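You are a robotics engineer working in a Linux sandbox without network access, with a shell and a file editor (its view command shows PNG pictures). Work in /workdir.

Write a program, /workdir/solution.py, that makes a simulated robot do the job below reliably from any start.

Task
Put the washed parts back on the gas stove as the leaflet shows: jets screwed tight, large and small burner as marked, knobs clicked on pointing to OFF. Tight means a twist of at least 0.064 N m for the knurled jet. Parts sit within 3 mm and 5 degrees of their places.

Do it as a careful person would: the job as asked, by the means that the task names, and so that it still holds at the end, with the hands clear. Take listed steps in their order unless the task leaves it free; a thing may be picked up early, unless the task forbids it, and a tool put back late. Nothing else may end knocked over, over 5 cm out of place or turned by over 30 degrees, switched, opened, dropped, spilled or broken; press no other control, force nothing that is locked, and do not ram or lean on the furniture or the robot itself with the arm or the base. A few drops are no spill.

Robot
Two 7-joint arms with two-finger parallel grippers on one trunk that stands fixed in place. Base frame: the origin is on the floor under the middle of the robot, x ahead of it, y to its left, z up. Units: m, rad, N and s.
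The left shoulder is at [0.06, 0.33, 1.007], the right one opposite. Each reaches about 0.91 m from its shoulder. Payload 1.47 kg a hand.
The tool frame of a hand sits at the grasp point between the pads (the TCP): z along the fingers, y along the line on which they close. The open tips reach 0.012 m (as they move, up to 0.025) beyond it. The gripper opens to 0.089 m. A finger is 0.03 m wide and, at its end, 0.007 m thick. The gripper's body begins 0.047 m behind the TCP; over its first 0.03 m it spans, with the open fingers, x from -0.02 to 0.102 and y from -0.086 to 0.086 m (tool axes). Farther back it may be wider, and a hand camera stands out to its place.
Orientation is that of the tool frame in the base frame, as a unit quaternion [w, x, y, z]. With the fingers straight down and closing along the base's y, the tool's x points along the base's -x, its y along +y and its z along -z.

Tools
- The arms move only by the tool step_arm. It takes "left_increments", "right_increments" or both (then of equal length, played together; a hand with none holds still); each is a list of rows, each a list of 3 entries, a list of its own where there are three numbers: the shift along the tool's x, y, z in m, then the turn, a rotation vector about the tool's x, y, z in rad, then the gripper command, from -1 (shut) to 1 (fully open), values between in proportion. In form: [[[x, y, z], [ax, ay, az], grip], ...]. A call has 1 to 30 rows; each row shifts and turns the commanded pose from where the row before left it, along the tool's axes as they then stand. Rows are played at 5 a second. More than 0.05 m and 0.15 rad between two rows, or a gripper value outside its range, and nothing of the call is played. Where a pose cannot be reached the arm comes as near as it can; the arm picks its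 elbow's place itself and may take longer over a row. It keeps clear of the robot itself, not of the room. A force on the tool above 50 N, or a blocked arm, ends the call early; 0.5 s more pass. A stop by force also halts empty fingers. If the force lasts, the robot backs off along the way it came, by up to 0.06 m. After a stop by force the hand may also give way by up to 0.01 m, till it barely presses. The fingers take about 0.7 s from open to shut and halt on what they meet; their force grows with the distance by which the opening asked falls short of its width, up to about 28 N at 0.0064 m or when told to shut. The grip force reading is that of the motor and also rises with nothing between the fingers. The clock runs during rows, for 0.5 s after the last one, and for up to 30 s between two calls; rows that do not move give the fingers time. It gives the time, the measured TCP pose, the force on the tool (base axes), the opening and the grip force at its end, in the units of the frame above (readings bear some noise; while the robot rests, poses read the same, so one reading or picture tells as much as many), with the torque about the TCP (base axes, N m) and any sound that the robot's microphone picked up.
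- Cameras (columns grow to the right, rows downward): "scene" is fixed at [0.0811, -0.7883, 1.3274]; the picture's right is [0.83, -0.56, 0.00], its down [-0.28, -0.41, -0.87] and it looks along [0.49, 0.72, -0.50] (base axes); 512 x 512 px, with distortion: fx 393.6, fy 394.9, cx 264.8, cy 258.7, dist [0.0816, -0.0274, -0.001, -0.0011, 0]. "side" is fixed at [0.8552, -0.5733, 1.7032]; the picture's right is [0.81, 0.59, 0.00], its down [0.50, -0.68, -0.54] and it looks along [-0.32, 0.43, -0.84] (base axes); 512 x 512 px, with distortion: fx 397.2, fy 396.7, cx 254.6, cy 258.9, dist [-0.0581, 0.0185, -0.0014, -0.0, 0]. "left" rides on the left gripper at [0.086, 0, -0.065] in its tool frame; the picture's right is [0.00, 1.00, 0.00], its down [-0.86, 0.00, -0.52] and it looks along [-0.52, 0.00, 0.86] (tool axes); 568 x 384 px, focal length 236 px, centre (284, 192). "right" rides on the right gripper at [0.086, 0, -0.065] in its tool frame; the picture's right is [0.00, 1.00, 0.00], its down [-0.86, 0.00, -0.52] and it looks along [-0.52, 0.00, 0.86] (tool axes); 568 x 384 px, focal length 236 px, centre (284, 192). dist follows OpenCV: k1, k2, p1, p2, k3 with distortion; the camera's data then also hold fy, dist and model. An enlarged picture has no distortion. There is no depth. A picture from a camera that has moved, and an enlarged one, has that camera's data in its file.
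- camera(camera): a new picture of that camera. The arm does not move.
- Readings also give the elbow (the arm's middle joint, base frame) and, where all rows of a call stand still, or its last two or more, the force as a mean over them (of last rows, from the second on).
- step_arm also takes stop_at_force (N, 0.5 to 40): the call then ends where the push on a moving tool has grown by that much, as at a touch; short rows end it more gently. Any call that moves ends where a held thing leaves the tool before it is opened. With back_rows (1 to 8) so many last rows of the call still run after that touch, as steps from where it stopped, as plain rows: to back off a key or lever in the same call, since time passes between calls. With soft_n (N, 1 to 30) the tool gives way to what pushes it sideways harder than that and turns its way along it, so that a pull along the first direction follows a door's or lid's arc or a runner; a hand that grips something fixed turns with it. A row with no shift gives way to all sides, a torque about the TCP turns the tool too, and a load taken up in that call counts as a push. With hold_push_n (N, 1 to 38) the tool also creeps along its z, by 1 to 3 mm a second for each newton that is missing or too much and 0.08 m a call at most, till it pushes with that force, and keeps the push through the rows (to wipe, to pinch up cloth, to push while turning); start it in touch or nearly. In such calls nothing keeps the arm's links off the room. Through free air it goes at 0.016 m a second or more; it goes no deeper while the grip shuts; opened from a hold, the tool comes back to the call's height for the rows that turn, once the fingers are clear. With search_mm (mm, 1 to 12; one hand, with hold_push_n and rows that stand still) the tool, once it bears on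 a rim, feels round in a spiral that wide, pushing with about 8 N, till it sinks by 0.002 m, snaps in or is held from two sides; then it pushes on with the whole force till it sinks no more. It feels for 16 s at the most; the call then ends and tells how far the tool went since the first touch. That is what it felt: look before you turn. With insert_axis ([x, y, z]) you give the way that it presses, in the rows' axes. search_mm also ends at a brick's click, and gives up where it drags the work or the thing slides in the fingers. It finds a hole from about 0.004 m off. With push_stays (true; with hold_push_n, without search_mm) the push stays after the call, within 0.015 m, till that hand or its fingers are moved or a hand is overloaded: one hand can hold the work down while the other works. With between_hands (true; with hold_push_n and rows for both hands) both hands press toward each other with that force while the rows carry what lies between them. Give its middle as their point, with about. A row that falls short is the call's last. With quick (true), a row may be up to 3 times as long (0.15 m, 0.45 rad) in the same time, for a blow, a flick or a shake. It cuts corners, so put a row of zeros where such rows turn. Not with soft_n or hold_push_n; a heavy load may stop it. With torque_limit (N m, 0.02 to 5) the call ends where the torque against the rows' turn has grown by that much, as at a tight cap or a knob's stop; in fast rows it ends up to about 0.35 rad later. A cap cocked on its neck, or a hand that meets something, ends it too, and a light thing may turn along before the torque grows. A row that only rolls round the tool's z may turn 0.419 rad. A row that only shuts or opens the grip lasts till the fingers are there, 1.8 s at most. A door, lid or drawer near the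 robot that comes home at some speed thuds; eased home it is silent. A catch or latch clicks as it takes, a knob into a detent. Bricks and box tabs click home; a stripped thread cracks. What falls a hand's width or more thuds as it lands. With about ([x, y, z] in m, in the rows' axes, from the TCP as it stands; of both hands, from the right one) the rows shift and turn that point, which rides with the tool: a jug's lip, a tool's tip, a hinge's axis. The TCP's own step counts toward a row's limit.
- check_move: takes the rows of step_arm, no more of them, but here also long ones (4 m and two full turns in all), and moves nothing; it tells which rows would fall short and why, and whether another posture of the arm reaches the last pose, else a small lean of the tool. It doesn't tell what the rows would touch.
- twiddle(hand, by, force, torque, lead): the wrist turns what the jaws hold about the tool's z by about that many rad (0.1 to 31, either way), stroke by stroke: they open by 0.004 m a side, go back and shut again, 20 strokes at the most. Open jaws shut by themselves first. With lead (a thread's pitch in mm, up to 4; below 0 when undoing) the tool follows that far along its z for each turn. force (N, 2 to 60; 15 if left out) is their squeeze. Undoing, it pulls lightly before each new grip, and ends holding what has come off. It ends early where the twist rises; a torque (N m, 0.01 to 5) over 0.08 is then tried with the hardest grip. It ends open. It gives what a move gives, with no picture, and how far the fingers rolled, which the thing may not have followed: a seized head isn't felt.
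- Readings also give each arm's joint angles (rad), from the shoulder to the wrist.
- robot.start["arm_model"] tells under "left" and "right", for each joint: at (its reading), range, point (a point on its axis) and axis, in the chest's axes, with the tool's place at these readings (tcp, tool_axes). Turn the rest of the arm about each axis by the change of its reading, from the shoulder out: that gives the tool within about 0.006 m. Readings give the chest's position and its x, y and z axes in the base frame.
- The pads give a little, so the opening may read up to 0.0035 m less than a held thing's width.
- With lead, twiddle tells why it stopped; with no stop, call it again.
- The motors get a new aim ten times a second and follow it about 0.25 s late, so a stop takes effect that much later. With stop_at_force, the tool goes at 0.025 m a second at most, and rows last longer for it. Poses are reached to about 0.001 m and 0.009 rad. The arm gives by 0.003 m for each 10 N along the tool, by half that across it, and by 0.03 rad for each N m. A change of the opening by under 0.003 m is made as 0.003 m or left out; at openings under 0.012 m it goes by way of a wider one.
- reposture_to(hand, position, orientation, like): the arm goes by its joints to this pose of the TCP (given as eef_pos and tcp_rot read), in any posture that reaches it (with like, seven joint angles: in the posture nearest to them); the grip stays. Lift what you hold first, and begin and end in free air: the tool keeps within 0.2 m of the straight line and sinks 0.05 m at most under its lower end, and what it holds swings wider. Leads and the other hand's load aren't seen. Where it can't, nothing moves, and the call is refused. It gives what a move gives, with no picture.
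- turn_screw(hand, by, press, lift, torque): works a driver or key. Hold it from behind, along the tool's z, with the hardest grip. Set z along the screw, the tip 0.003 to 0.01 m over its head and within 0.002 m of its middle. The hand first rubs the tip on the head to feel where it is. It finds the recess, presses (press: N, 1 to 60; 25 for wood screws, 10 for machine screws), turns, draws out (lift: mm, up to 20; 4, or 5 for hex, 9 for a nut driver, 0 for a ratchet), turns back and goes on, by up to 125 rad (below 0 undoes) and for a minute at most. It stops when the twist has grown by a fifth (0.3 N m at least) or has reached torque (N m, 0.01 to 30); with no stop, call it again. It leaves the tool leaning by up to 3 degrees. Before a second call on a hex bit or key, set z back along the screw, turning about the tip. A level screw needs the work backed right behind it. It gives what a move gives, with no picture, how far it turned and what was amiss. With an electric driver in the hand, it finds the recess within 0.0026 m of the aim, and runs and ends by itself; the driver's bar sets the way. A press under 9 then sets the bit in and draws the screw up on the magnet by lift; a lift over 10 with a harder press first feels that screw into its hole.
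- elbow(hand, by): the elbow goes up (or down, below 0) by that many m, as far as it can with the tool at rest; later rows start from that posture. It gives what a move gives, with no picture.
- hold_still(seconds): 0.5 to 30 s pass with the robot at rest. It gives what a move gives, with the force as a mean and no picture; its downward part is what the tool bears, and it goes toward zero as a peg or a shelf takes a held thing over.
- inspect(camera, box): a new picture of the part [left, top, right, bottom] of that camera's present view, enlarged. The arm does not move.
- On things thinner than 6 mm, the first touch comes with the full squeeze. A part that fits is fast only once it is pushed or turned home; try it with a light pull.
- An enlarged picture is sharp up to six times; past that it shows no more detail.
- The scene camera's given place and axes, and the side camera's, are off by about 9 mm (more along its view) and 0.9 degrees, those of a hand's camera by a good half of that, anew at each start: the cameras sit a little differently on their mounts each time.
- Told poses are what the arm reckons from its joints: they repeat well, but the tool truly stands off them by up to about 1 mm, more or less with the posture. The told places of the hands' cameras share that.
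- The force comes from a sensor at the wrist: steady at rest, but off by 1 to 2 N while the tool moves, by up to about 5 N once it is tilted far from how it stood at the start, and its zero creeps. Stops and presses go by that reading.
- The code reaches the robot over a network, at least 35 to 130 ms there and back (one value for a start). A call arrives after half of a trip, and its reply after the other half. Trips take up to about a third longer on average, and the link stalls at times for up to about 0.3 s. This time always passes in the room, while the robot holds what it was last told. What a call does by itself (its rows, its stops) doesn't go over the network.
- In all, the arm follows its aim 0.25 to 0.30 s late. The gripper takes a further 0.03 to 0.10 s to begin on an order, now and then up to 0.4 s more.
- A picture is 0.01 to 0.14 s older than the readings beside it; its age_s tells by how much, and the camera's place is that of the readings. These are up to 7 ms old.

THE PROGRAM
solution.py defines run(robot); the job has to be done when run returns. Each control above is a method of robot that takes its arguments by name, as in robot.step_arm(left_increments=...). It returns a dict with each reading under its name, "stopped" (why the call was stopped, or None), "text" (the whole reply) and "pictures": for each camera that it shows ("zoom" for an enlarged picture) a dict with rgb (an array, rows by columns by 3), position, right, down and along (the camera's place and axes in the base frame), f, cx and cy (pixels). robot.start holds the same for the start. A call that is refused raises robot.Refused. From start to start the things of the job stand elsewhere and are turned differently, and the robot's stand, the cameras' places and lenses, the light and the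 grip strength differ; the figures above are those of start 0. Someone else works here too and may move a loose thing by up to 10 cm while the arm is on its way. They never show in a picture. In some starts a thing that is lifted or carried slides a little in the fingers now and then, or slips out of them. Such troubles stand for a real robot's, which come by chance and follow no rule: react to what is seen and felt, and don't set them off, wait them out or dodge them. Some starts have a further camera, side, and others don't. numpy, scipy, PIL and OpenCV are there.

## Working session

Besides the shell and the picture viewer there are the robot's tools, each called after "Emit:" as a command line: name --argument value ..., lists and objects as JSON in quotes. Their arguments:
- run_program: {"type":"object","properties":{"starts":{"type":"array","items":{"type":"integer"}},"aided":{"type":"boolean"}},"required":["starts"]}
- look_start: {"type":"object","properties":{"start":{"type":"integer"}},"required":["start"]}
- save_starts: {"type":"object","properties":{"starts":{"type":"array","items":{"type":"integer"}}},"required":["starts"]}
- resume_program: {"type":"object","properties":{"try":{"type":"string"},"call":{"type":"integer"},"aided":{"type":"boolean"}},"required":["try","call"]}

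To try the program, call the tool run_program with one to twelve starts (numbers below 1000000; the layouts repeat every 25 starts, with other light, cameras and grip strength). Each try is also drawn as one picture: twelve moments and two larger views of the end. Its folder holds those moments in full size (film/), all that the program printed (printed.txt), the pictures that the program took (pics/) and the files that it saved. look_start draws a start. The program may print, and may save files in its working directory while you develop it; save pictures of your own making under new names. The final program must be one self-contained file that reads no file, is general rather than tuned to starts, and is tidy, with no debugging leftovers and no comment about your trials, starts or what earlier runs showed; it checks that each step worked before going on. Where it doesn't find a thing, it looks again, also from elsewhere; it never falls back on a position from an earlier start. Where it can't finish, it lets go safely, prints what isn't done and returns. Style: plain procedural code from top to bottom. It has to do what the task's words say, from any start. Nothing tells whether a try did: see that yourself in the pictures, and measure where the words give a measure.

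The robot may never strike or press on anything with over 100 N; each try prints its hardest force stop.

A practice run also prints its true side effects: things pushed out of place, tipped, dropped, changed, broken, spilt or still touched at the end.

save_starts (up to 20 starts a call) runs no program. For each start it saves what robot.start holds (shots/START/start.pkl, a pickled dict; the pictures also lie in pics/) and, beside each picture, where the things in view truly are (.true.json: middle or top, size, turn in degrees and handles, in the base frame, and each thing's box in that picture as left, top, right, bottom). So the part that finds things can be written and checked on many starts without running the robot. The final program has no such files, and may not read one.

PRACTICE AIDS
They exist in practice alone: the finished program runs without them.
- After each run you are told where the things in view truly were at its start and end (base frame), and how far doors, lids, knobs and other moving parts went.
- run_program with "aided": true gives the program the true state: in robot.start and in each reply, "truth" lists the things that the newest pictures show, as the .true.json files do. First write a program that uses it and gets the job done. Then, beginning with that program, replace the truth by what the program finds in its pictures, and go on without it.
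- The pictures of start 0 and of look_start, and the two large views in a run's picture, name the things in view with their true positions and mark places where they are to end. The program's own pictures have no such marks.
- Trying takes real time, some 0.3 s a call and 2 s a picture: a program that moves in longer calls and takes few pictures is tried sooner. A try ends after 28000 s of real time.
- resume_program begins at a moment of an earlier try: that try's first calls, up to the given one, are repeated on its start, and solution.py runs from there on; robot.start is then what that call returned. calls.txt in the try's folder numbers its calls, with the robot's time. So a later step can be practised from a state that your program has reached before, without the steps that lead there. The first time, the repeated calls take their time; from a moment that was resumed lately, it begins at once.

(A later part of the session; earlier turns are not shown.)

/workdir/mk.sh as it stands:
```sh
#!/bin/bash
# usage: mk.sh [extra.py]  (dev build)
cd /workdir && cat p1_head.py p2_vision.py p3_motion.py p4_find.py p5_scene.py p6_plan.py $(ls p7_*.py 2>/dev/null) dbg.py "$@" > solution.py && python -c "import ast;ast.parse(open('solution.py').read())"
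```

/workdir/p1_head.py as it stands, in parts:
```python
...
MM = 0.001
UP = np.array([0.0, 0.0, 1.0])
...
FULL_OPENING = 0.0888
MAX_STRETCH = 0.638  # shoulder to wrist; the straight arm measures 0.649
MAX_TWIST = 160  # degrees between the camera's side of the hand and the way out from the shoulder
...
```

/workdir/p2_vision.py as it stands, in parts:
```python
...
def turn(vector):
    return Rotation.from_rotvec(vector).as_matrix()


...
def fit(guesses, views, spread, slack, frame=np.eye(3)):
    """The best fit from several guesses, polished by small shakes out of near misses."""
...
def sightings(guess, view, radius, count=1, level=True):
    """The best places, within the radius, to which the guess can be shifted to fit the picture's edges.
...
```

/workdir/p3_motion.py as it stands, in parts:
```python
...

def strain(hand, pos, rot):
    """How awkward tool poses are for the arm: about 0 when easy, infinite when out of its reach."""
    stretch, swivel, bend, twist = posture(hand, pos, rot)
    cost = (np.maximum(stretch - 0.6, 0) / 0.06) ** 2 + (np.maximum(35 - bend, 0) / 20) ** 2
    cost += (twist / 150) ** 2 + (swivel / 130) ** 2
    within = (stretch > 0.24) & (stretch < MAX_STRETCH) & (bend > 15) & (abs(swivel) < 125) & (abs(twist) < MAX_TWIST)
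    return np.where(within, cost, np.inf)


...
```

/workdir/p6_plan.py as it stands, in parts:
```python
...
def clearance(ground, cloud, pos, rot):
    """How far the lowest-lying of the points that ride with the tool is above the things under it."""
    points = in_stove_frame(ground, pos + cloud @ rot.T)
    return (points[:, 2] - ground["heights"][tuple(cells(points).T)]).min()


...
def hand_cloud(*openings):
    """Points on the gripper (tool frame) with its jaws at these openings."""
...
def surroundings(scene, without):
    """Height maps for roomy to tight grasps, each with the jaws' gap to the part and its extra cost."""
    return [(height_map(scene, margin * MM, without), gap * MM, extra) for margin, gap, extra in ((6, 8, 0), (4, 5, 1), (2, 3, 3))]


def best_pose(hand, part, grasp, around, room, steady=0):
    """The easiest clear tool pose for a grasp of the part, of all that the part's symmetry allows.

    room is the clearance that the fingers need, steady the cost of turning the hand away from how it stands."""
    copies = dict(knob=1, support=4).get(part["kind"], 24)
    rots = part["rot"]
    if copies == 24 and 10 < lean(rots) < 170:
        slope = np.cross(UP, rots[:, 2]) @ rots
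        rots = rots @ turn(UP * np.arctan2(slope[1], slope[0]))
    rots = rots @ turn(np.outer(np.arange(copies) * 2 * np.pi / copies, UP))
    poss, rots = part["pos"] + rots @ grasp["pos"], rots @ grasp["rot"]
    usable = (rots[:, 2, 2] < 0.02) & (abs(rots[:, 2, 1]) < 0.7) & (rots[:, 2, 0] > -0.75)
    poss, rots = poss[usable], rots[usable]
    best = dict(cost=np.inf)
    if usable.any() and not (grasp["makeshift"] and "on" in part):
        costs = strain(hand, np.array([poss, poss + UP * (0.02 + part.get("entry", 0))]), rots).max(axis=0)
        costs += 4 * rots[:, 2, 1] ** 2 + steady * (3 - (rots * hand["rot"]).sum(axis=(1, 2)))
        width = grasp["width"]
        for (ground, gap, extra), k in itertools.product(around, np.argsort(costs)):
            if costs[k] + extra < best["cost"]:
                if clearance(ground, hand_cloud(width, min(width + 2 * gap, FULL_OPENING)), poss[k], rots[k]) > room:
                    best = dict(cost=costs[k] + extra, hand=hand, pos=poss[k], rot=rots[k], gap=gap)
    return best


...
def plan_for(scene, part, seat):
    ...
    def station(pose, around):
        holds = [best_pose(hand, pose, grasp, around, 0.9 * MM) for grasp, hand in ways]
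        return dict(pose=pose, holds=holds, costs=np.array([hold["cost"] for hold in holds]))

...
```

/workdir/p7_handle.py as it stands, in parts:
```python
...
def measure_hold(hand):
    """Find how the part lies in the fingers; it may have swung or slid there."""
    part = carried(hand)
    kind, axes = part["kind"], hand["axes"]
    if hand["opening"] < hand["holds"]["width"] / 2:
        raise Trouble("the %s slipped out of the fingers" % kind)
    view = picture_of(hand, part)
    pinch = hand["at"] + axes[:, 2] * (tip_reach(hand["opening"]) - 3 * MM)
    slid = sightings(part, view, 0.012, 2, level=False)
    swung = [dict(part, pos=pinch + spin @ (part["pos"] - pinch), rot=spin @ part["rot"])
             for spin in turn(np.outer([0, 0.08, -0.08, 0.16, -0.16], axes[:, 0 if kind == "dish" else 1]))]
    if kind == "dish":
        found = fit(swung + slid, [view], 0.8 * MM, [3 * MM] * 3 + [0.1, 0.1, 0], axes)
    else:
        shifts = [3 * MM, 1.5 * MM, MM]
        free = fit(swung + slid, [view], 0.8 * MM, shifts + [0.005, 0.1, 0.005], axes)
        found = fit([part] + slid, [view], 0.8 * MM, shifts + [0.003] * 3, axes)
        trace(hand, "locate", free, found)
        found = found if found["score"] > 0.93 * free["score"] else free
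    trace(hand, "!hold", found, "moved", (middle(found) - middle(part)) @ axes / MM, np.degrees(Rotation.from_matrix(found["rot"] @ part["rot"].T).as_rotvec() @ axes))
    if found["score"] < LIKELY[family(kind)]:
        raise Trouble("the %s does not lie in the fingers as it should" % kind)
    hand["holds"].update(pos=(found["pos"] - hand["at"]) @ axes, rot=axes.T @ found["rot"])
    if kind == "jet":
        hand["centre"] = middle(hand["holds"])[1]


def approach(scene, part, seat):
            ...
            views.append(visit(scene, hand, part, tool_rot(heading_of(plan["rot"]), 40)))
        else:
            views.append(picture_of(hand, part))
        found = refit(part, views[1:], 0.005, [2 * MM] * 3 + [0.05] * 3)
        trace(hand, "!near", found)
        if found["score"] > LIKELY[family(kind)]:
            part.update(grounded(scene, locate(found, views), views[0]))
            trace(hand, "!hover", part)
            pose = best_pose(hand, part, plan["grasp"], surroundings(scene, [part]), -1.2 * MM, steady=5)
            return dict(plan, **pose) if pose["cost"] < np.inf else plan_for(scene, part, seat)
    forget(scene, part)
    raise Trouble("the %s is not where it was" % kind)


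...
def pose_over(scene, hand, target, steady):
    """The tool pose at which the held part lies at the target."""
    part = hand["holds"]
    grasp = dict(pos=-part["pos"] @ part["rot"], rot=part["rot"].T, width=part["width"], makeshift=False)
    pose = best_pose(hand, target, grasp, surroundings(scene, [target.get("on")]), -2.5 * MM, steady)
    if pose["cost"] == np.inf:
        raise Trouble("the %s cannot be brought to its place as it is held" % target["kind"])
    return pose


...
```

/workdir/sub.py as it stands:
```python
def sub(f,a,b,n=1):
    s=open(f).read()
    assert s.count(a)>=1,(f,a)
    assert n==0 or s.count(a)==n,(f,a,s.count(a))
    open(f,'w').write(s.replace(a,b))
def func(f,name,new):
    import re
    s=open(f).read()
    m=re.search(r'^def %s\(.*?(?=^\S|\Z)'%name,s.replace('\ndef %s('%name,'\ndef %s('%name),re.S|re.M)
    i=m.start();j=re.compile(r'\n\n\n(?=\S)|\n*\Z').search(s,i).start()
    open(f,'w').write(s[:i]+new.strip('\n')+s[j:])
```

```bash
cd /workdir && python - <<'E'
from sub import *
sub('p7_handle.py','''    slid = sightings(part, view, 0.012, 2, level=False)
    swung = [dict(part, pos=pinch + spin @ (part["pos"] - pinch), rot=spin @ part["rot"])
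             for spin in turn(np.outer([0, 0.08, -0.08, 0.16, -0.16], axes[:, 0 if kind == "dish" else 1]))]
    if kind == "dish":
        found = fit(swung + slid, [view], 0.8 * MM, [3 * MM] * 3 + [0.1, 0.1, 0], axes)
    else:
        shifts = [3 * MM, 1.5 * MM, MM]
        free = fit(swung + slid, [view], 0.8 * MM, shifts + [0.005, 0.1, 0.005], axes)
        found = fit([part] + slid, [view], 0.8 * MM, shifts + [0.003] * 3, axes)
''','''    swung = [dict(part, pos=pinch + spin @ (part["pos"] - pinch), rot=spin @ part["rot"])
             for spin in turn(np.outer([0, 0.08, -0.08, 0.17, -0.17], axes[:, 0 if kind == "dish" else 1]))]
    slid = [[guess] + sightings(guess, view, 0.012, 2, level=False) for guess in swung]
    if kind == "dish":
        found = fit(sum(slid, []), [view], 0.8 * MM, [3 * MM] * 3 + [0.1, 0.1, 0], axes)
    else:
        shifts = [3 * MM, 1.5 * MM, MM]
        free = fit(sum(slid, []), [view], 0.8 * MM, shifts + [0.005, 0.1, 0.005], axes)
        found = fit(slid[0], [view], 0.8 * MM, shifts + [0.003] * 3, axes)
''')
sub('p3_motion.py','''def strain(hand, pos, rot):
    """How awkward tool poses are for the arm: about 0 when easy, infinite when out of its reach."""''','''def strain(hand, pos, rot, slack=0):
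    """How awkward tool poses are for the arm: about 0 when easy, infinite past its limits and the slack (mm, degrees)."""''')
sub('p3_motion.py','''    within = (stretch > 0.24) & (stretch < MAX_STRETCH) & (bend > 15) & (abs(swivel) < 125) & (abs(twist) < MAX_TWIST)
    return np.where(within, cost, np.inf)''','''    excess = [(0.24 - stretch) / MM, (stretch - MAX_STRETCH) / MM, 15 - bend, abs(swivel) - 125, abs(twist) - MAX_TWIST]
    return np.where(np.max(excess, axis=0) < slack, cost, np.inf)''')
sub('p6_plan.py','''def best_pose(hand, part, grasp, around, room, steady=0):''','''def best_pose(hand, part, grasp, around, slack=0, steady=0):''')
sub('p6_plan.py','''    room is the clearance that the fingers need, steady the cost of turning the hand away from how it stands."""''','''    slack (mm) eases the demands on room and reach, steady is the cost of turning the hand away from how it stands."""''')
sub('p6_plan.py','''np.array([poss, poss + UP * (0.02 + part.get("entry", 0))]), rots).max(axis=0)''','''np.array([poss, poss + UP * (0.02 + part.get("entry", 0))]), rots, slack).max(axis=0)''')
sub('p6_plan.py','''                if clearance(ground, hand_cloud(width, min(width + 2 * gap, FULL_OPENING)), poss[k], rots[k]) > room:
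''','''                cloud = hand_cloud(width, min(width + 2 * gap, FULL_OPENING))
                if clearance(ground, cloud, poss[k], rots[k]) > (0.9 - slack) * MM:
''')
sub('p6_plan.py','best_pose(hand, pose, grasp, around, 0.9 * MM)','best_pose(hand, pose, grasp, around)')
sub('p7_handle.py','surroundings(scene, [part]), -1.2 * MM, steady=5)','surroundings(scene, [part]), slack=2, steady=5)')
sub('p7_handle.py','surroundings(scene, [target.get("on")]), -2.5 * MM, steady)','surroundings(scene, [target.get("on")]), slack=3, steady=steady)')
E
./mk.sh; grep -n "best_pose" p*.py | grep -v ptest; export OMP_NUM_THREADS=1; (timeout 550 python dry.py 0 0 4 > dry_a.txt 2>&1 &) ; timeout 550 python dry.py 0 4 8 > dry_b.txt 2>&1; sleep 20; cat dry_a.txt dry_b.txt | cut -c1-220
```

```text
p6_plan.py:74:def best_pose(hand, part, grasp, around, slack=0, steady=0):
p6_plan.py:118:        holds = [best_pose(hand, pose, grasp, around) for grasp, hand in ways]
p7_handle.py:168:            pose = best_pose(hand, part, plan["grasp"], surroundings(scene, [part]), slack=2, steady=5)
p7_handle.py:202:    pose = best_pose(hand, target, grasp, surroundings(scene, [target.get("on")]), slack=3, steady=steady)
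```

Emit:
run_program --starts '[35,36,37,38,39,49]'

```text
start 35: the program ran to its end; ended at 1507 s after 837 calls; force stops 0; side effects: none; picture: runs/029_start35/film.png
truly, at the start (base frame, m): gas stove middle [0.716, -0.116, 0.787], turned -90.0 degrees; drip dish middle [0.592, 0.197, 0.756], turned 180.0 degrees; large burner base middle [0.79, -0.547, 0.767], turned -90.0 degrees; large flame ring middle [0.716, 0.31, 0.755], turned 128.0 degrees; large burner cap middle [0.505, -0.531, 0.756], turned 9.0 degrees; pan support middle [0.763, 0.178, 0.782], turned -90.0 degrees; drip dish middle [0.581, -0.406, 0.756], turned -90.0 degrees; small burner base middle [0.794, 0.313, 0.767], turned -90.0 degrees; small flame ring middle [0.671, -0.554, 0.755], turned -169.0 degrees; small burner cap middle [0.583, 0.334, 0.756], turned -136.0 degrees; pan support middle [0.761, -0.412, 0.782], turned -90.0 degrees; knurled jet middle [0.504, -0.161, 0.759], turned -87.0 degrees; gas knob middle [0.547, -0.044, 0.761], turned 131.0 degrees; knurled jet middle [0.652, 0.099, 0.759], turned 54.0 degrees; gas knob middle [0.535, -0.26, 0.761], turned -74.0 degrees; draining board middle [0.677, -0.116, 0.748], turned -90.0 degrees
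truly, at the end (base frame, m): gas stove middle [0.715, -0.117, 0.787], turned -90.0 degrees; drip dish middle [0.746, -0.025, 0.814], turned 166.0 degrees; large burner base middle [0.746, -0.024, 0.828], turned -45.0 degrees; large flame ring middle [0.747, -0.024, 0.846], turned 52.0 degrees; large burner cap middle [0.747, -0.024, 0.852], turned -6.0 degrees; pan support middle [0.745, -0.025, 0.84], turned -90.0 degrees; drip dish middle [0.745, -0.209, 0.814], turned -89.0 degrees; small burner base middle [0.745, -0.209, 0.828], turned -112.0 degrees; small flame ring middle [0.746, -0.209, 0.846], turned -139.0 degrees; small burner cap middle [0.746, -0.209, 0.852], turned -133.0 degrees; pan support middle [0.745, -0.209, 0.84], turned 0.0 degrees; knurled jet middle [0.745, -0.209, 0.825], turned -87.0 degrees; gas knob middle [0.62, -0.07, 0.821], turned -91.0 degrees; knurled jet middle [0.746, -0.025, 0.825], turned 68.0 degrees; gas knob middle [0.619, -0.162, 0.821], turned -90.0 degrees
Trying again: the knob is not where it was
All parts are back on the stove.

start 36: the program ran to its end; ended at 1515 s after 845 calls; force stops 0; side effects: none; picture: runs/029_start36/film.png
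truly, at the start (base frame, m): gas stove middle [0.616, -0.047, 0.787], turned -90.0 degrees; drip dish middle [0.482, 0.243, 0.756], turned -90.0 degrees; large burner base middle [0.737, -0.478, 0.767], turned -145.0 degrees; large flame ring middle [0.588, 0.383, 0.755], turned -90.0 degrees; large burner cap middle [0.406, -0.483, 0.756], turned 104.0 degrees; pan support middle [0.662, 0.248, 0.782], turned -90.0 degrees; drip dish middle [0.455, -0.336, 0.756], turned -89.0 degrees; small burner base middle [0.673, 0.393, 0.767], turned 158.0 degrees; small flame ring middle [0.604, -0.5, 0.755], turned -176.0 degrees; small burner cap middle [0.504, 0.371, 0.756], turned 1.0 degrees; pan support middle [0.686, -0.336, 0.782], turned 98.0 degrees; knurled jet middle [0.408, 0.106, 0.759], turned 109.0 degrees; gas knob middle [0.412, 0.039, 0.761], turned 19.0 degrees; knurled jet middle [0.37, -0.22, 0.749], turned -101.0 degrees; gas knob middle [0.394, -0.143, 0.758], turned -64.0 degrees; draining board middle [0.577, -0.047, 0.748], turned -90.0 degrees
truly, at the end (base frame, m): gas stove middle [0.616, -0.047, 0.787], turned -90.0 degrees; drip dish middle [0.646, 0.045, 0.814], turned -119.0 degrees; large burner base middle [0.647, 0.045, 0.828], turned -100.0 degrees; large flame ring middle [0.647, 0.046, 0.846], turned -105.0 degrees; large burner cap middle [0.648, 0.047, 0.852], turned -137.0 degrees; pan support middle [0.647, 0.046, 0.84], turned -90.0 degrees; drip dish middle [0.647, -0.139, 0.814], turned -106.0 degrees; small burner base middle [0.647, -0.139, 0.828], turned 158.0 degrees; small flame ring middle [0.647, -0.139, 0.846], turned -163.0 degrees; small burner cap middle [0.648, -0.139, 0.852], turned 30.0 degrees; pan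 support middle [0.647, -0.14, 0.84], turned 180.0 degrees; knurled jet middle [0.646, 0.045, 0.825], turned 111.0 degrees; gas knob middle [0.52, -0.001, 0.821], turned -90.0 degrees; knurled jet middle [0.646, -0.139, 0.825], turned -82.0 degrees; gas knob middle [0.52, -0.093, 0.821], turned -91.0 degrees; cross handle middle [0.665, 0.545, 0.748], turned -70.0 degrees
Trying again: the small ring is not where it was
All parts are back on the stove.

start 37: the program ran to its end; ended at 1397 s after 744 calls; force stops 0; side effects: none; picture: runs/029_start37/film.png
truly, at the start (base frame, m): gas stove middle [0.619, -0.06, 0.787], turned -90.0 degrees; drip dish middle [0.485, 0.23, 0.756], turned -90.0 degrees; large burner base middle [0.716, -0.504, 0.767], turned -90.0 degrees; large flame ring middle [0.59, 0.37, 0.755], turned -90.0 degrees; large burner cap middle [0.494, -0.506, 0.756], turned -47.0 degrees; pan support middle [0.665, 0.235, 0.782], turned -90.0 degrees; drip dish middle [0.485, -0.35, 0.756], turned -90.0 degrees; small burner base middle [0.695, 0.37, 0.767], turned -90.0 degrees; small flame ring middle [0.397, -0.485, 0.753], turned -23.0 degrees; small burner cap middle [0.439, 0.383, 0.756], turned -119.0 degrees; pan support middle [0.665, -0.355, 0.782], turned -90.0 degrees; knurled jet middle [0.456, -0.251, 0.759], turned 96.0 degrees; gas knob middle [0.398, 0.116, 0.758], turned 16.0 degrees; knurled jet middle [0.415, -0.083, 0.759], turned -23.0 degrees; gas knob middle [0.444, 0.005, 0.761], turned -120.0 degrees; draining board middle [0.58, -0.06, 0.748], turned -90.0 degrees
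truly, at the end (base frame, m): gas stove middle [0.619, -0.06, 0.787], turned -90.0 degrees; drip dish middle [0.65, 0.033, 0.814], turned -106.0 degrees; large burner base middle [0.65, 0.032, 0.828], turned -45.0 degrees; large flame ring middle [0.651, 0.033, 0.846], turned -105.0 degrees; large burner cap middle [0.651, 0.033, 0.852], turned -2.0 degrees; pan support middle [0.649, 0.033, 0.84], turned -90.0 degrees; drip dish middle [0.65, -0.152, 0.814], turned -91.0 degrees; small burner base middle [0.65, -0.153, 0.828], turned 180.0 degrees; small flame ring middle [0.65, -0.153, 0.846], turned 38.0 degrees; small burner cap middle [0.65, -0.152, 0.852], turned -134.0 degrees; pan support middle [0.649, -0.153, 0.84], turned 0.0 degrees; knurled jet middle [0.649, -0.152, 0.825], turned 94.0 degrees; gas knob middle [0.523, -0.014, 0.821], turned -89.0 degrees; knurled jet middle [0.649, 0.032, 0.825], turned -9.0 degrees; gas knob middle [0.523, -0.106, 0.821], turned -90.0 degrees; cross handle middle [0.665, 0.545, 0.748], turned -70.0 degrees
All parts are back on the stove.

start 38: the program ran to its end; ended at 1549 s after 915 calls; force stops 0; side effects: none; picture: runs/029_start38/film.png
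truly, at the start (base frame, m): gas stove middle [0.729, -0.113, 0.787], turned -91.0 degrees; drip dish middle [0.599, 0.179, 0.756], turned -91.0 degrees; large burner base middle [0.781, -0.56, 0.767], turned -130.0 degrees; large flame ring middle [0.723, 0.337, 0.755], turned -151.0 degrees; large burner cap middle [0.594, -0.555, 0.756], turned -22.0 degrees; pan support middle [0.779, 0.182, 0.782], turned -91.0 degrees; drip dish middle [0.59, -0.401, 0.756], turned -91.0 degrees; small burner base middle [0.594, 0.343, 0.767], turned -99.0 degrees; small flame ring middle [0.496, -0.548, 0.752], turned 65.0 degrees; small burner cap middle [0.527, 0.317, 0.756], turned 64.0 degrees; pan support middle [0.77, -0.408, 0.782], turned -91.0 degrees; knurled jet middle [0.491, -0.032, 0.749], turned 25.0 degrees; gas knob middle [0.504, 0.02, 0.757], turned -30.0 degrees; knurled jet middle [0.577, -0.073, 0.759], turned 28.0 degrees; gas knob middle [0.527, -0.218, 0.761], turned 46.0 degrees
truly, at the end (base frame, m): gas stove middle [0.728, -0.112, 0.787], turned -91.0 degrees; drip dish middle [0.599, 0.179, 0.756], turned -91.0 degrees; large burner base middle [0.781, -0.56, 0.767], turned -130.0 degrees; large flame ring middle [0.723, 0.337, 0.755], turned -151.0 degrees; large burner cap middle [0.594, -0.555, 0.756], turned -22.0 degrees; pan support middle [0.779, 0.182, 0.782], turned -91.0 degrees; drip dish middle [0.59, -0.4, 0.756], turned -91.0 degrees; small burner base middle [0.595, 0.343, 0.767], turned -99.0 degrees; small flame ring middle [0.496, -0.548, 0.752], turned 65.0 degrees; small burner cap middle [0.527, 0.317, 0.756], turned 64.0 degrees; pan support middle [0.77, -0.408, 0.782], turned -91.0 degrees; knurled jet middle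 [0.759, -0.021, 0.825], turned 101.0 degrees; gas knob middle [0.503, 0.02, 0.756], turned -30.0 degrees; knurled jet middle [0.579, -0.136, 0.757], turned 10.0 degrees; gas knob middle [0.527, -0.218, 0.761], turned 46.0 degrees
Trying again: the jet is not where it was
Trying again: the jet does not go down into its place
Trying again: the jet does not go down into its place
Trying again: the jet does not go down into its place
Trying again: the jet does not go down into its place
Trying again: the jet does not go down into its place
Stopped: the jet could not be put in its place
Not done: jet on the right, dish on the left, dish on the right, large base on the left, small base on the right, large ring on the left, small ring on the right, large cap on the left, small cap on the right, support on the left, support on the right, knob on the left, knob on the right

start 39: the program ran to its end; ended at 1353 s after 723 calls; force stops 0; side effects: none; picture: runs/029_start39/film.png
truly, at the start (base frame, m): gas stove middle [0.599, -0.063, 0.787], turned -90.0 degrees; drip dish middle [0.465, 0.227, 0.756], turned -90.0 degrees; large burner base middle [0.647, -0.496, 0.767], turned 131.0 degrees; large flame ring middle [0.683, 0.373, 0.755], turned -107.0 degrees; large burner cap middle [0.488, -0.485, 0.756], turned -9.0 degrees; pan support middle [0.645, 0.232, 0.782], turned -90.0 degrees; drip dish middle [0.465, -0.353, 0.756], turned -90.0 degrees; small burner base middle [0.477, 0.366, 0.767], turned -168.0 degrees; small flame ring middle [0.561, -0.504, 0.755], turned 173.0 degrees; small burner cap middle [0.406, 0.379, 0.756], turned -73.0 degrees; pan support middle [0.645, -0.358, 0.782], turned -90.0 degrees; knurled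 jet middle [0.427, -0.19, 0.759], turned 52.0 degrees; gas knob middle [0.399, 0.109, 0.761], turned -149.0 degrees; knurled jet middle [0.441, -0.138, 0.759], turned -118.0 degrees; gas knob middle [0.408, -0.24, 0.761], turned 97.0 degrees; draining board middle [0.56, -0.063, 0.748], turned -90.0 degrees
truly, at the end (base frame, m): gas stove middle [0.598, -0.063, 0.787], turned -90.0 degrees; drip dish middle [0.628, 0.029, 0.814], turned -119.0 degrees; large burner base middle [0.629, 0.03, 0.828], turned 176.0 degrees; large flame ring middle [0.629, 0.03, 0.846], turned -136.0 degrees; large burner cap middle [0.63, 0.031, 0.852], turned 52.0 degrees; pan support middle [0.628, 0.029, 0.84], turned -90.0 degrees; drip dish middle [0.628, -0.155, 0.814], turned -105.0 degrees; small burner base middle [0.628, -0.154, 0.828], turned 88.0 degrees; small flame ring middle [0.629, -0.154, 0.846], turned -156.0 degrees; small burner cap middle [0.629, -0.154, 0.852], turned -73.0 degrees; pan support middle [0.628, -0.155, 0.84], turned 0.0 degrees; knurled jet middle [0.628, -0.155, 0.825], turned 51.0 degrees; gas knob middle [0.502, -0.017, 0.821], turned -90.0 degrees; knurled jet middle [0.628, 0.029, 0.825], turned -90.0 degrees; gas knob middle [0.502, -0.109, 0.821], turned -90.0 degrees; cross handle middle [0.665, 0.545, 0.748], turned -70.0 degrees
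All parts are back on the stove.

start 49: the program ran to its end; ended at 1514 s after 812 calls; force stops 0; side effects: none; picture: runs/029_start49/film.png
truly, at the start (base frame, m): gas stove middle [0.719, -0.01, 0.787], turned -90.0 degrees; drip dish middle [0.585, 0.28, 0.756], turned -90.0 degrees; large burner base middle [0.772, -0.453, 0.767], turned 167.0 degrees; large flame ring middle [0.611, 0.41, 0.755], turned -52.0 degrees; large burner cap middle [0.518, -0.439, 0.756], turned -114.0 degrees; pan support middle [0.765, 0.285, 0.782], turned -90.0 degrees; drip dish middle [0.593, -0.295, 0.756], turned 89.0 degrees; small burner base middle [0.767, 0.413, 0.767], turned -170.0 degrees; small flame ring middle [0.609, -0.464, 0.755], turned -131.0 degrees; small burner cap middle [0.51, 0.418, 0.756], turned -6.0 degrees; pan support middle [0.756, -0.31, 0.782], turned 179.0 degrees; knurled jet middle [0.549, 0.187, 0.759], turned 76.0 degrees; gas knob middle [0.497, 0.141, 0.758], turned -80.0 degrees; knurled jet middle [0.551, 0.071, 0.759], turned 10.0 degrees; gas knob middle [0.545, -0.092, 0.761], turned -47.0 degrees; cross handle middle [0.765, 0.595, 0.748], turned -70.0 degrees
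truly, at the end (base frame, m): gas stove middle [0.719, -0.01, 0.787], turned -90.0 degrees; drip dish middle [0.75, 0.082, 0.814], turned -134.0 degrees; large burner base middle [0.749, 0.082, 0.828], turned -179.0 degrees; large flame ring middle [0.749, 0.081, 0.846], turned -97.0 degrees; large burner cap middle [0.749, 0.08, 0.852], turned -143.0 degrees; pan support middle [0.749, 0.082, 0.84], turned -90.0 degrees; drip dish middle [0.748, -0.102, 0.814], turned 75.0 degrees; small burner base middle [0.75, -0.102, 0.828], turned 114.0 degrees; small flame ring middle [0.75, -0.102, 0.846], turned -147.0 degrees; small burner cap middle [0.75, -0.102, 0.852], turned 39.0 degrees; pan support middle [0.747, -0.103, 0.84], turned -180.0 degrees; knurled jet middle [0.749, 0.082, 0.825], turned 125.0 degrees; gas knob middle [0.623, 0.036, 0.821], turned -89.0 degrees; knurled jet middle [0.749, -0.102, 0.825], turned 9.0 degrees; gas knob middle [0.623, -0.056, 0.821], turned -90.0 degrees
Trying again: the large ring is not where it was
All parts are back on the stove.
```

```bash
cd /workdir; grep -E "^#" runs/029_start38/log.txt | grep -vE " seen (supp|dish|large|small|knob)|twist|locate" | sed -E 's/\[ +/[/g; s/ +/ /g' | cut -c1-175 | sed -n 1,75p
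```

```text
# r stove 0 [0.7646 -0.1107 0.808 ] 0.6173 0.6137 [0.8528 0.8575]
# r mount [2.8441 2.6279 6.6262] [0.0666 -0.2804 0.056 ] [0.6335 -0.0662 0.8157 0.6321 -0.1582 0.8157] [0.05 0.06 0.05 0.08 0.17 0.1 0.06 0.09 0.18 0.1 0.15 0.11 0.06 0.06]
# l mount [0.0057 -0.7153 -4.0345] [0.4787 -0.7747 0.0924] [0.6344 -0.0637 0.8158 0.6329 -0.1557 0.8158] [0.11 0.22 0.21 0.07 0.25 0.19 0.12 0.22 0.22 0.24 0.15 0.04 0.17 0.17
# l labels 0.048234213 -0.14482728
# l seen jet[[0.5763 -0.0712 0.7558] l2.9 y-0 s0.50]
# l seen jet[[0.4909 -0.0344 0.7424] l8.8 y-1 s0.53]
# r plan cost 0.6 gap 8 pick h60 t11 end h29 t20 -> jet[[0.7607 -0.0212 0.819 ] l0.0 y-1 s-1.00] 3.0626 2
# r !look jet[[0.4902 -0.0323 0.7405] l4.3 y-0 s0.57] ov78
# r plan cost 0.6 gap 8 pick h-45 t20 end h29 t20 -> jet[[0.7607 -0.0212 0.819 ] l0.0 y-1 s-1.00] 3.3392 2
# r !near jet[[0.492 -0.0329 0.7411] l2.0 y-0 s0.50] ov79
# r !hover jet[[0.4915 -0.0319 0.74 ] l0.0 y-0 s0.53] ov79
# r !hold jet[[0.4923 -0.0321 0.8069] l0.4 y-45 s0.52] moved [-0.0963 1.0157 0.514 ] [0.0718 -0.01 0.0261] ov80
# r !mate post[[0.7606 -0.021 0.8077] l0.0 y-1 s0.85] [-0.0254 0.2992 -0. ] ov81
# r !hold jet[[0.7599 -0.0223 0.8333] l0.1 y29 s0.55] moved [-0.9294 -0.1043 -0.4335] [-0.0009 0.0043 -0.0003] ov82
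# r !down jet[[0.7602 -0.0208 0.819 ] l0.1 y29 s-1.00] [-0.4382 0.1559 -0.007 ] True
# r !placed jet[[0.7604 -0.0209 0.819 ] l0.0 y-1 s0.43] [-0.2514 0.0131 0.0062] 0.4318 True ov84
# r strokes 45 1.277 [-0.0025 0. 0.0334] 30.0 0.2989 0.0009
# r tight True [0 0 0 0 0 0 0 0 0 0 0 0 1 1]
# r plan cost 0.1 gap 8 pick h-0 t8 end h14 t10 -> jet[[0.7578 -0.2046 0.819 ] l0.0 y-1 s-1.00] 2.3019 2
# r !look jet[[0.5762 -0.0718 0.7504] l7.5 y0 s0.61] ov85
# r plan cost 0.0 gap 8 pick h-0 t-0 end h14 t0 -> jet[[0.7578 -0.2046 0.819 ] l0.0 y-1 s-1.00] 2.543 2
# r !near jet[[0.5771 -0.0739 0.7485] l1.0 y-0 s0.03] ov86
# r TROUBLE the jet is not where it was
# r seen jet[[0.8528 -0.2681 0.7777] l75.5 y2 s0.10]
# r seen jet[[0.5843 -0.14 0.7592] l89.9 y13 s0.40]
# r plan cost 3.0 gap 3 pick h6 t0 end h-1 t0 -> jet[[0.6791 -0.1204 0.8149] l90.0 y89 s-1.00] 11.9615 4
# r !look jet[[0.5843 -0.1397 0.7577] l89.6 y105 s0.55] ov127
# l plan cost 4.6 gap 3 pick h4 t75 end h-1 t15 -> jet[[0.651 0. 0.8149] l90.0 y89 s-1.00] 13.2081 4
# l !near jet[[0.5843 -0.1396 0.7584] l91.3 y-89 s0.50] ov129
# l !hover jet[[0.5841 -0.1396 0.7592] l90.0 y-174 s0.40] ov129
# l !hold jet[[0.5838 -0.1393 0.8141] l89.8 y5 s0.47] moved [-0.4389 0.1322 0.296 ] [-0.3277 0. 0.1347] ov130
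# l !hold jet[[0.6508 0.001 0.829 ] l90.0 y-1 s0.44] moved [1.8794 -0.2189 -1.5632] [-0.4332 -0. 0.1452] ov131
# l !down jet[[0.6512 -0.0001 0.819 ] l90.0 y-1 s-1.00] [0.1751 -0.1128 4.0545] False
# l !hold jet[[0.6514 -0.0002 0.8271] l90.0 y-1 s0.46] moved [-0.0129 -0.1611 0.6195] [-0.169 0.0003 0.0823] ov132
# l !down jet[[0.651 -0. 0.8185] l90.0 y-1 s-1.00] [-0.2216 -0.2545 3.5368] False
# l !hold jet[[0.6528 0.0006 0.8275] l89.9 y-1 s0.45] moved [-0.3522 -0.1009 -0.3471] [-0.0798 0.0004 0.0553] ov133
# l !down jet[[0.6526 -0.0003 0.8186] l89.9 y-1 s-1.00] [0.1101 -0.2819 3.6428] False
# l !hold jet[[0.6505 0.0003 0.8278] l89.9 y-1 s0.46] moved [0.3211 -0.1431 0.1761] [-0.0293 -0.0002 0.0015] ov134
# l !down jet[[0.6495 -0.0002 0.8186] l90.0 y-1 s-1.00] [-0.195 -0.2472 3.5266] False
# l !hold jet[[0.6515 0.001 0.8266] l89.9 y-1 s0.46] moved [-0.6948 0.1977 0.3538] [-0.0071 -0.0008 -0.042 ] ov135
# l !down jet[[0.6514 0.001 0.8179] l90.0 y-1 s-1.00] [0.3879 -0.487 2.9472] False
# l !hold jet[[0.6521 -0.0011 0.8266] l89.9 y-1 s0.47] moved [0.1929 -0.2228 -0.1985] [-0.0159 -0.0002 -0.0084] ov136
# l !down jet[[0.6508 -0.0017 0.8184] l90.0 y-1 s-1.00] [-0.1892 -0.1659 3.4171] False
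# l TROUBLE the jet does not go down into its place
# l seen jet[[0.5799 -0.1394 0.7599] l89.9 y162 s0.45]
# r plan cost 0.0 gap 8 pick h5 t0 end h-1 t0 -> jet[[0.6791 -0.1204 0.8149] l90.0 y89 s-1.00] 7.7087 4
# r !look jet[[0.5808 -0.14 0.7578] l89.9 y-177 s0.52] ov182
# l plan cost 4.3 gap 3 pick h5 t60 end h-1 t15 -> jet[[0.651 0. 0.8149] l90.0 y89 s-1.00] 15.8838 4
# l !near jet[[0.5813 -0.1398 0.7586] l90.7 y-162 s0.50] ov184
# l !hover jet[[0.5798 -0.1415 0.7588] l90.0 y-174 s0.28] ov184
# l !hold jet[[0.5794 -0.1415 0.815 ] l90.1 y6 s0.47] moved [0.5022 -0.173 0.1179] [-0.0172 0. -0.0719] ov185
# l !hold jet[[0.6514 -0.0003 0.8279] l90.1 y-1 s0.47] moved [0.8611 -0.1409 -0.4456] [0.0023 -0. -0.0595] ov186
# l !down jet[[0.6504 -0.0005 0.8188] l90.1 y-1 s-1.00] [-0.6306 -0.5204 3.75 ] False
# l !hold jet[[0.6514 -0.0011 0.8269] l90.1 y-1 s0.46] moved [-0.0438 0.2049 0.4528] [-0.0555 0.0001 -0.0162] ov187
# l !down jet[[0.6512 -0.0001 0.8186] l90.1 y-1 s-1.00] [0.0829 -0.1411 3.5574] False
# l !hold jet[[0.6521 -0.0004 0.8263] l90.2 y-1 s0.46] moved [-0.3663 -0.1425 -0.3988] [-0.0669 0.0002 -0.054 ] ov188
# l !down jet[[0.6527 0.0003 0.8184] l90.3 y-1 s-1.00] [0.2512 0.2202 3.5275] False
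# l !hold jet[[0.6495 -0.0009 0.8274] l90.3 y-1 s0.46] moved [0.2259 0.0364 -0.0561] [-0.0009 0. -0.0174] ov189
# l !down jet[[0.6502 -0.0005 0.8187] l90.3 y-1 s-1.00] [0.6795 -0.5089 3.7207] False
# l !hold jet[[0.6509 0.0002 0.8267] l90.3 y-1 s0.44] moved [0.1638 0.1105 0.0225] [0.0208 -0.0001 -0.0145] ov190
# l !down jet[[0.6507 0.0009 0.8188] l89.7 y-2 s-1.00] [-0.2426 -0.8765 3.9586] False
# l !hold jet[[0.6507 -0.0018 0.8264] l89.8 y-1 s0.47] moved [-0.0952 -0.1216 -0.0973] [0.0109 0. 0.0006] ov191
# l !down jet[[0.6519 -0.0022 0.8188] l89.8 y-1 s-1.00] [0.9288 -0.7256 3.9136] False
# l TROUBLE the jet does not go down into its place
# l seen jet[[0.5802 -0.1405 0.7599] l90.1 y-80 s0.46]
# r plan cost 0.0 gap 8 pick h6 t0 end h-1 t0 -> jet[[0.6791 -0.1204 0.8149] l90.0 y89 s-1.00] 7.7074 4
# r !look jet[[0.581 -0.1412 0.7574] l90.1 y-169 s0.56] ov236
# l plan cost 4.3 gap 3 pick h6 t60 end h-1 t15 -> jet[[0.651 0. 0.8149] l90.0 y89 s-1.00] 15.8682 4
# l !near jet[[0.5812 -0.1409 0.7588] l91.0 y-135 s0.49] ov238
# l !hover jet[[0.5801 -0.1427 0.7582] l90.0 y-174 s0.28] ov238
# l !hold jet[[0.5809 -0.1423 0.8171] l90.4 y7 s0.47] moved [2.3343 -0.3968 0.1128] [0.1343 0.0002 -0.5208] ov239
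# l !hold jet[[0.6521 0. 0.828 ] l90.2 y-1 s0.45] moved [0.1064 -0.0524 0.6218] [0.0385 -0.0001 -0.1077] ov240
# l !down jet[[0.6507 -0.0001 0.8178] l90.2 y-1 s-1.00] [-0.2706 -0.1005 2.9038] False
# l !hold jet[[0.6509 -0.0003 0.827 ] l90.2 y-1 s0.46] moved [0.0991 0.0485 -0.6528] [0.0368 -0.0002 -0.0689] ov241
# l !down jet[[0.6513 0.0004 0.8182] l90.2 y-1 s-1.00] [0.3216 0.3617 3.3207] False
```

```bash
cd /workdir && python - <<'E'
import cv2,numpy as np
ims=[cv2.resize(cv2.imread(f'runs/029_start38/ov_{n:03d}.jpg'),None,fx=.62,fy=.62,interpolation=cv2.INTER_AREA) for n in (127,129,130,131)]
cv2.imwrite('pics/t9.png',np.vstack([np.hstack(ims[:2]),np.hstack(ims[2:])]))
E
grep -n "ov131" runs/029_start38/log.txt | cut -c1-20; n=$(grep -n "ov130" runs/029_start38/log.txt | cut -d: -f1); sed -n "$((n-10)),$((n+14))p" runs/029_start38/log.txt | grep -v locate | sed -E 's/\[ +/[/g; s/ +/ /g; s/ T \[[^]]*\]//; s/ q \[[^]]*\]//' | cut -c1-190
```

```text
319:# l !hold jet[[0
# l !hover jet[[0.5841 -0.1396 0.7592] l90.0 y-174 s0.40] ov129
 541.6 l n10 at [0.5637 -0.1332 0.8329] h6 t75 err [0.5 -0.2 -0.5] F [-1.1 1.2 0.3] w 27.6 e0.07 est 0.500 [101 62 138] 
 543.0 l n4 at [0.5626 -0.1332 0.8332] h6 t75 err [-0.1 -0.5 -0.2] F [-1.3 0.9 0.5] w 27.6 e0.07 est 0.499 [101 62 138] 
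 547.2 l n18 at [0.5637 -0.1325 0.7792] h6 t75 err [0.4 -0. -0.9] F [-1.2 1.4 0.8] w 27.6 e0.07 est 0.512 [103 63 143] {'stop_at_force': 4} 
 549.2 l n7 at [0.5636 -0.1327 0.7737] h6 t75 err [0.3 -0.2 -0.4] F [-1.1 1.2 0.7] w 27.6 e0.07 est 0.515 [103 63 143] {'stop_at_force': 4} 
 550.4 l n2 at [0.5636 -0.1327 0.7738] h6 t75 err [0.3 -0.2 -0.3] F [-1. 1. 1.2] w 17.7 e0.07 est 0.514 [103 63 143] 
 553.4 l n12 at [0.5631 -0.1327 0.8297] h6 t75 err [-0.2 -0.2 -0.2] F [-1.1 1.3 0.4] w 17.7 e0.07 est 0.500 [102 62 139] {'stop_at_force': 8} 
 554.8 l n4 at [0.5632 -0.1327 0.8293] h6 t75 err [-0.1 -0.2 -0.6] F [-1.3 1.2 0.3] w 17.7 e0.07 est 0.500 [101 63 139] 
# l !hold jet[[0.5838 -0.1393 0.8141] l89.8 y5 s0.47] moved [-0.4389 0.1322 0.296 ] [-0.3277 0. 0.1347] ov130
 558.9 l n14 at [0.636 0.0095 0.8599] h-0 t60 err [0.1 0.4 -0.2] F [-0.8 0.7 0.3] w 17.7 e0.06 est 0.431 [116 32 129] 
 560.0 l n3 at [0.6362 0.0097 0.8464] h-0 t60 err [0.3 0.6 -0.3] F [-0.9 0.7 0.1] w 17.7 e0.06 est 0.432 [118 33 131] {'stop_at_force': 6} 
 561.4 l n4 at [0.6361 0.0098 0.8463] h-0 t60 err [0.2 0.7 -0.4] F [-0.7 0.8 0.4] w 17.7 e0.06 est 0.432 [118 33 131] 
# l !hold jet[[0.6508 0.001 0.829 ] l90.0 y-1 s0.44] moved [1.8794 -0.2189 -1.5632] [-0.4332 -0. 0.1452] ov131
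 563.5 l n4 at [0.6368 0.0086 0.8464] h-0 t60 err [0.7 0.5 -0.3] F [-1.1 0.8 0.2] w 17.7 e0.06 est 0.434 [118 33 131] 
 565.2 l n4 at [0.6365 0.0087 0.8363] h-0 t60 err [0.9 0.4 0.8] F [-0.9 1. 1. ] w 17.7 e0.06 est 0.435 [119 33 133] {'stop_at_force': 5} stopped in row 4 (left hand): the force on the tool c
# l !down jet[[0.6512 -0.0001 0.819 ] l90.0 y-1 s-1.00] [0.1751 -0.1128 4.0545] False
 566.8 l n5 at [0.6364 0.0086 0.8438] h-0 t60 err [0.7 0.3 -0.5] F [-1.1 0.8 -0.2] w 17.7 e0.06 est 0.434 [118 33 132] 
 568.8 l n7 at [0.6362 0.0084 0.8447] h-0 t60 err [-0.1 -0.3 -0.6] F [-1.1 0.4 0.2] w 17.7 e0.06 est 0.433 [118 33 131] 
# l !hold jet[[0.6514 -0.0002 0.8271] l90.0 y-1 s0.46] moved [-0.0129 -0.1611 0.6195] [-0.169 0.0003 0.0823] ov132
 570.8 l n4 at [0.6365 0.0092 0.845 ] h-0 t60 err [0.6 0.2 -0.3] F [-1. 0.6 -0.1] w 17.7 e0.06 est 0.433 [118 33 131] 
 572.4 l n4 at [0.6356 0.0085 0.8362] h0 t60 err [0.4 0.1 0.3] F [-1.1 0.8 1.9] w 17.7 e0.06 est 0.435 [118 34 133] {'stop_at_force': 5} 
```

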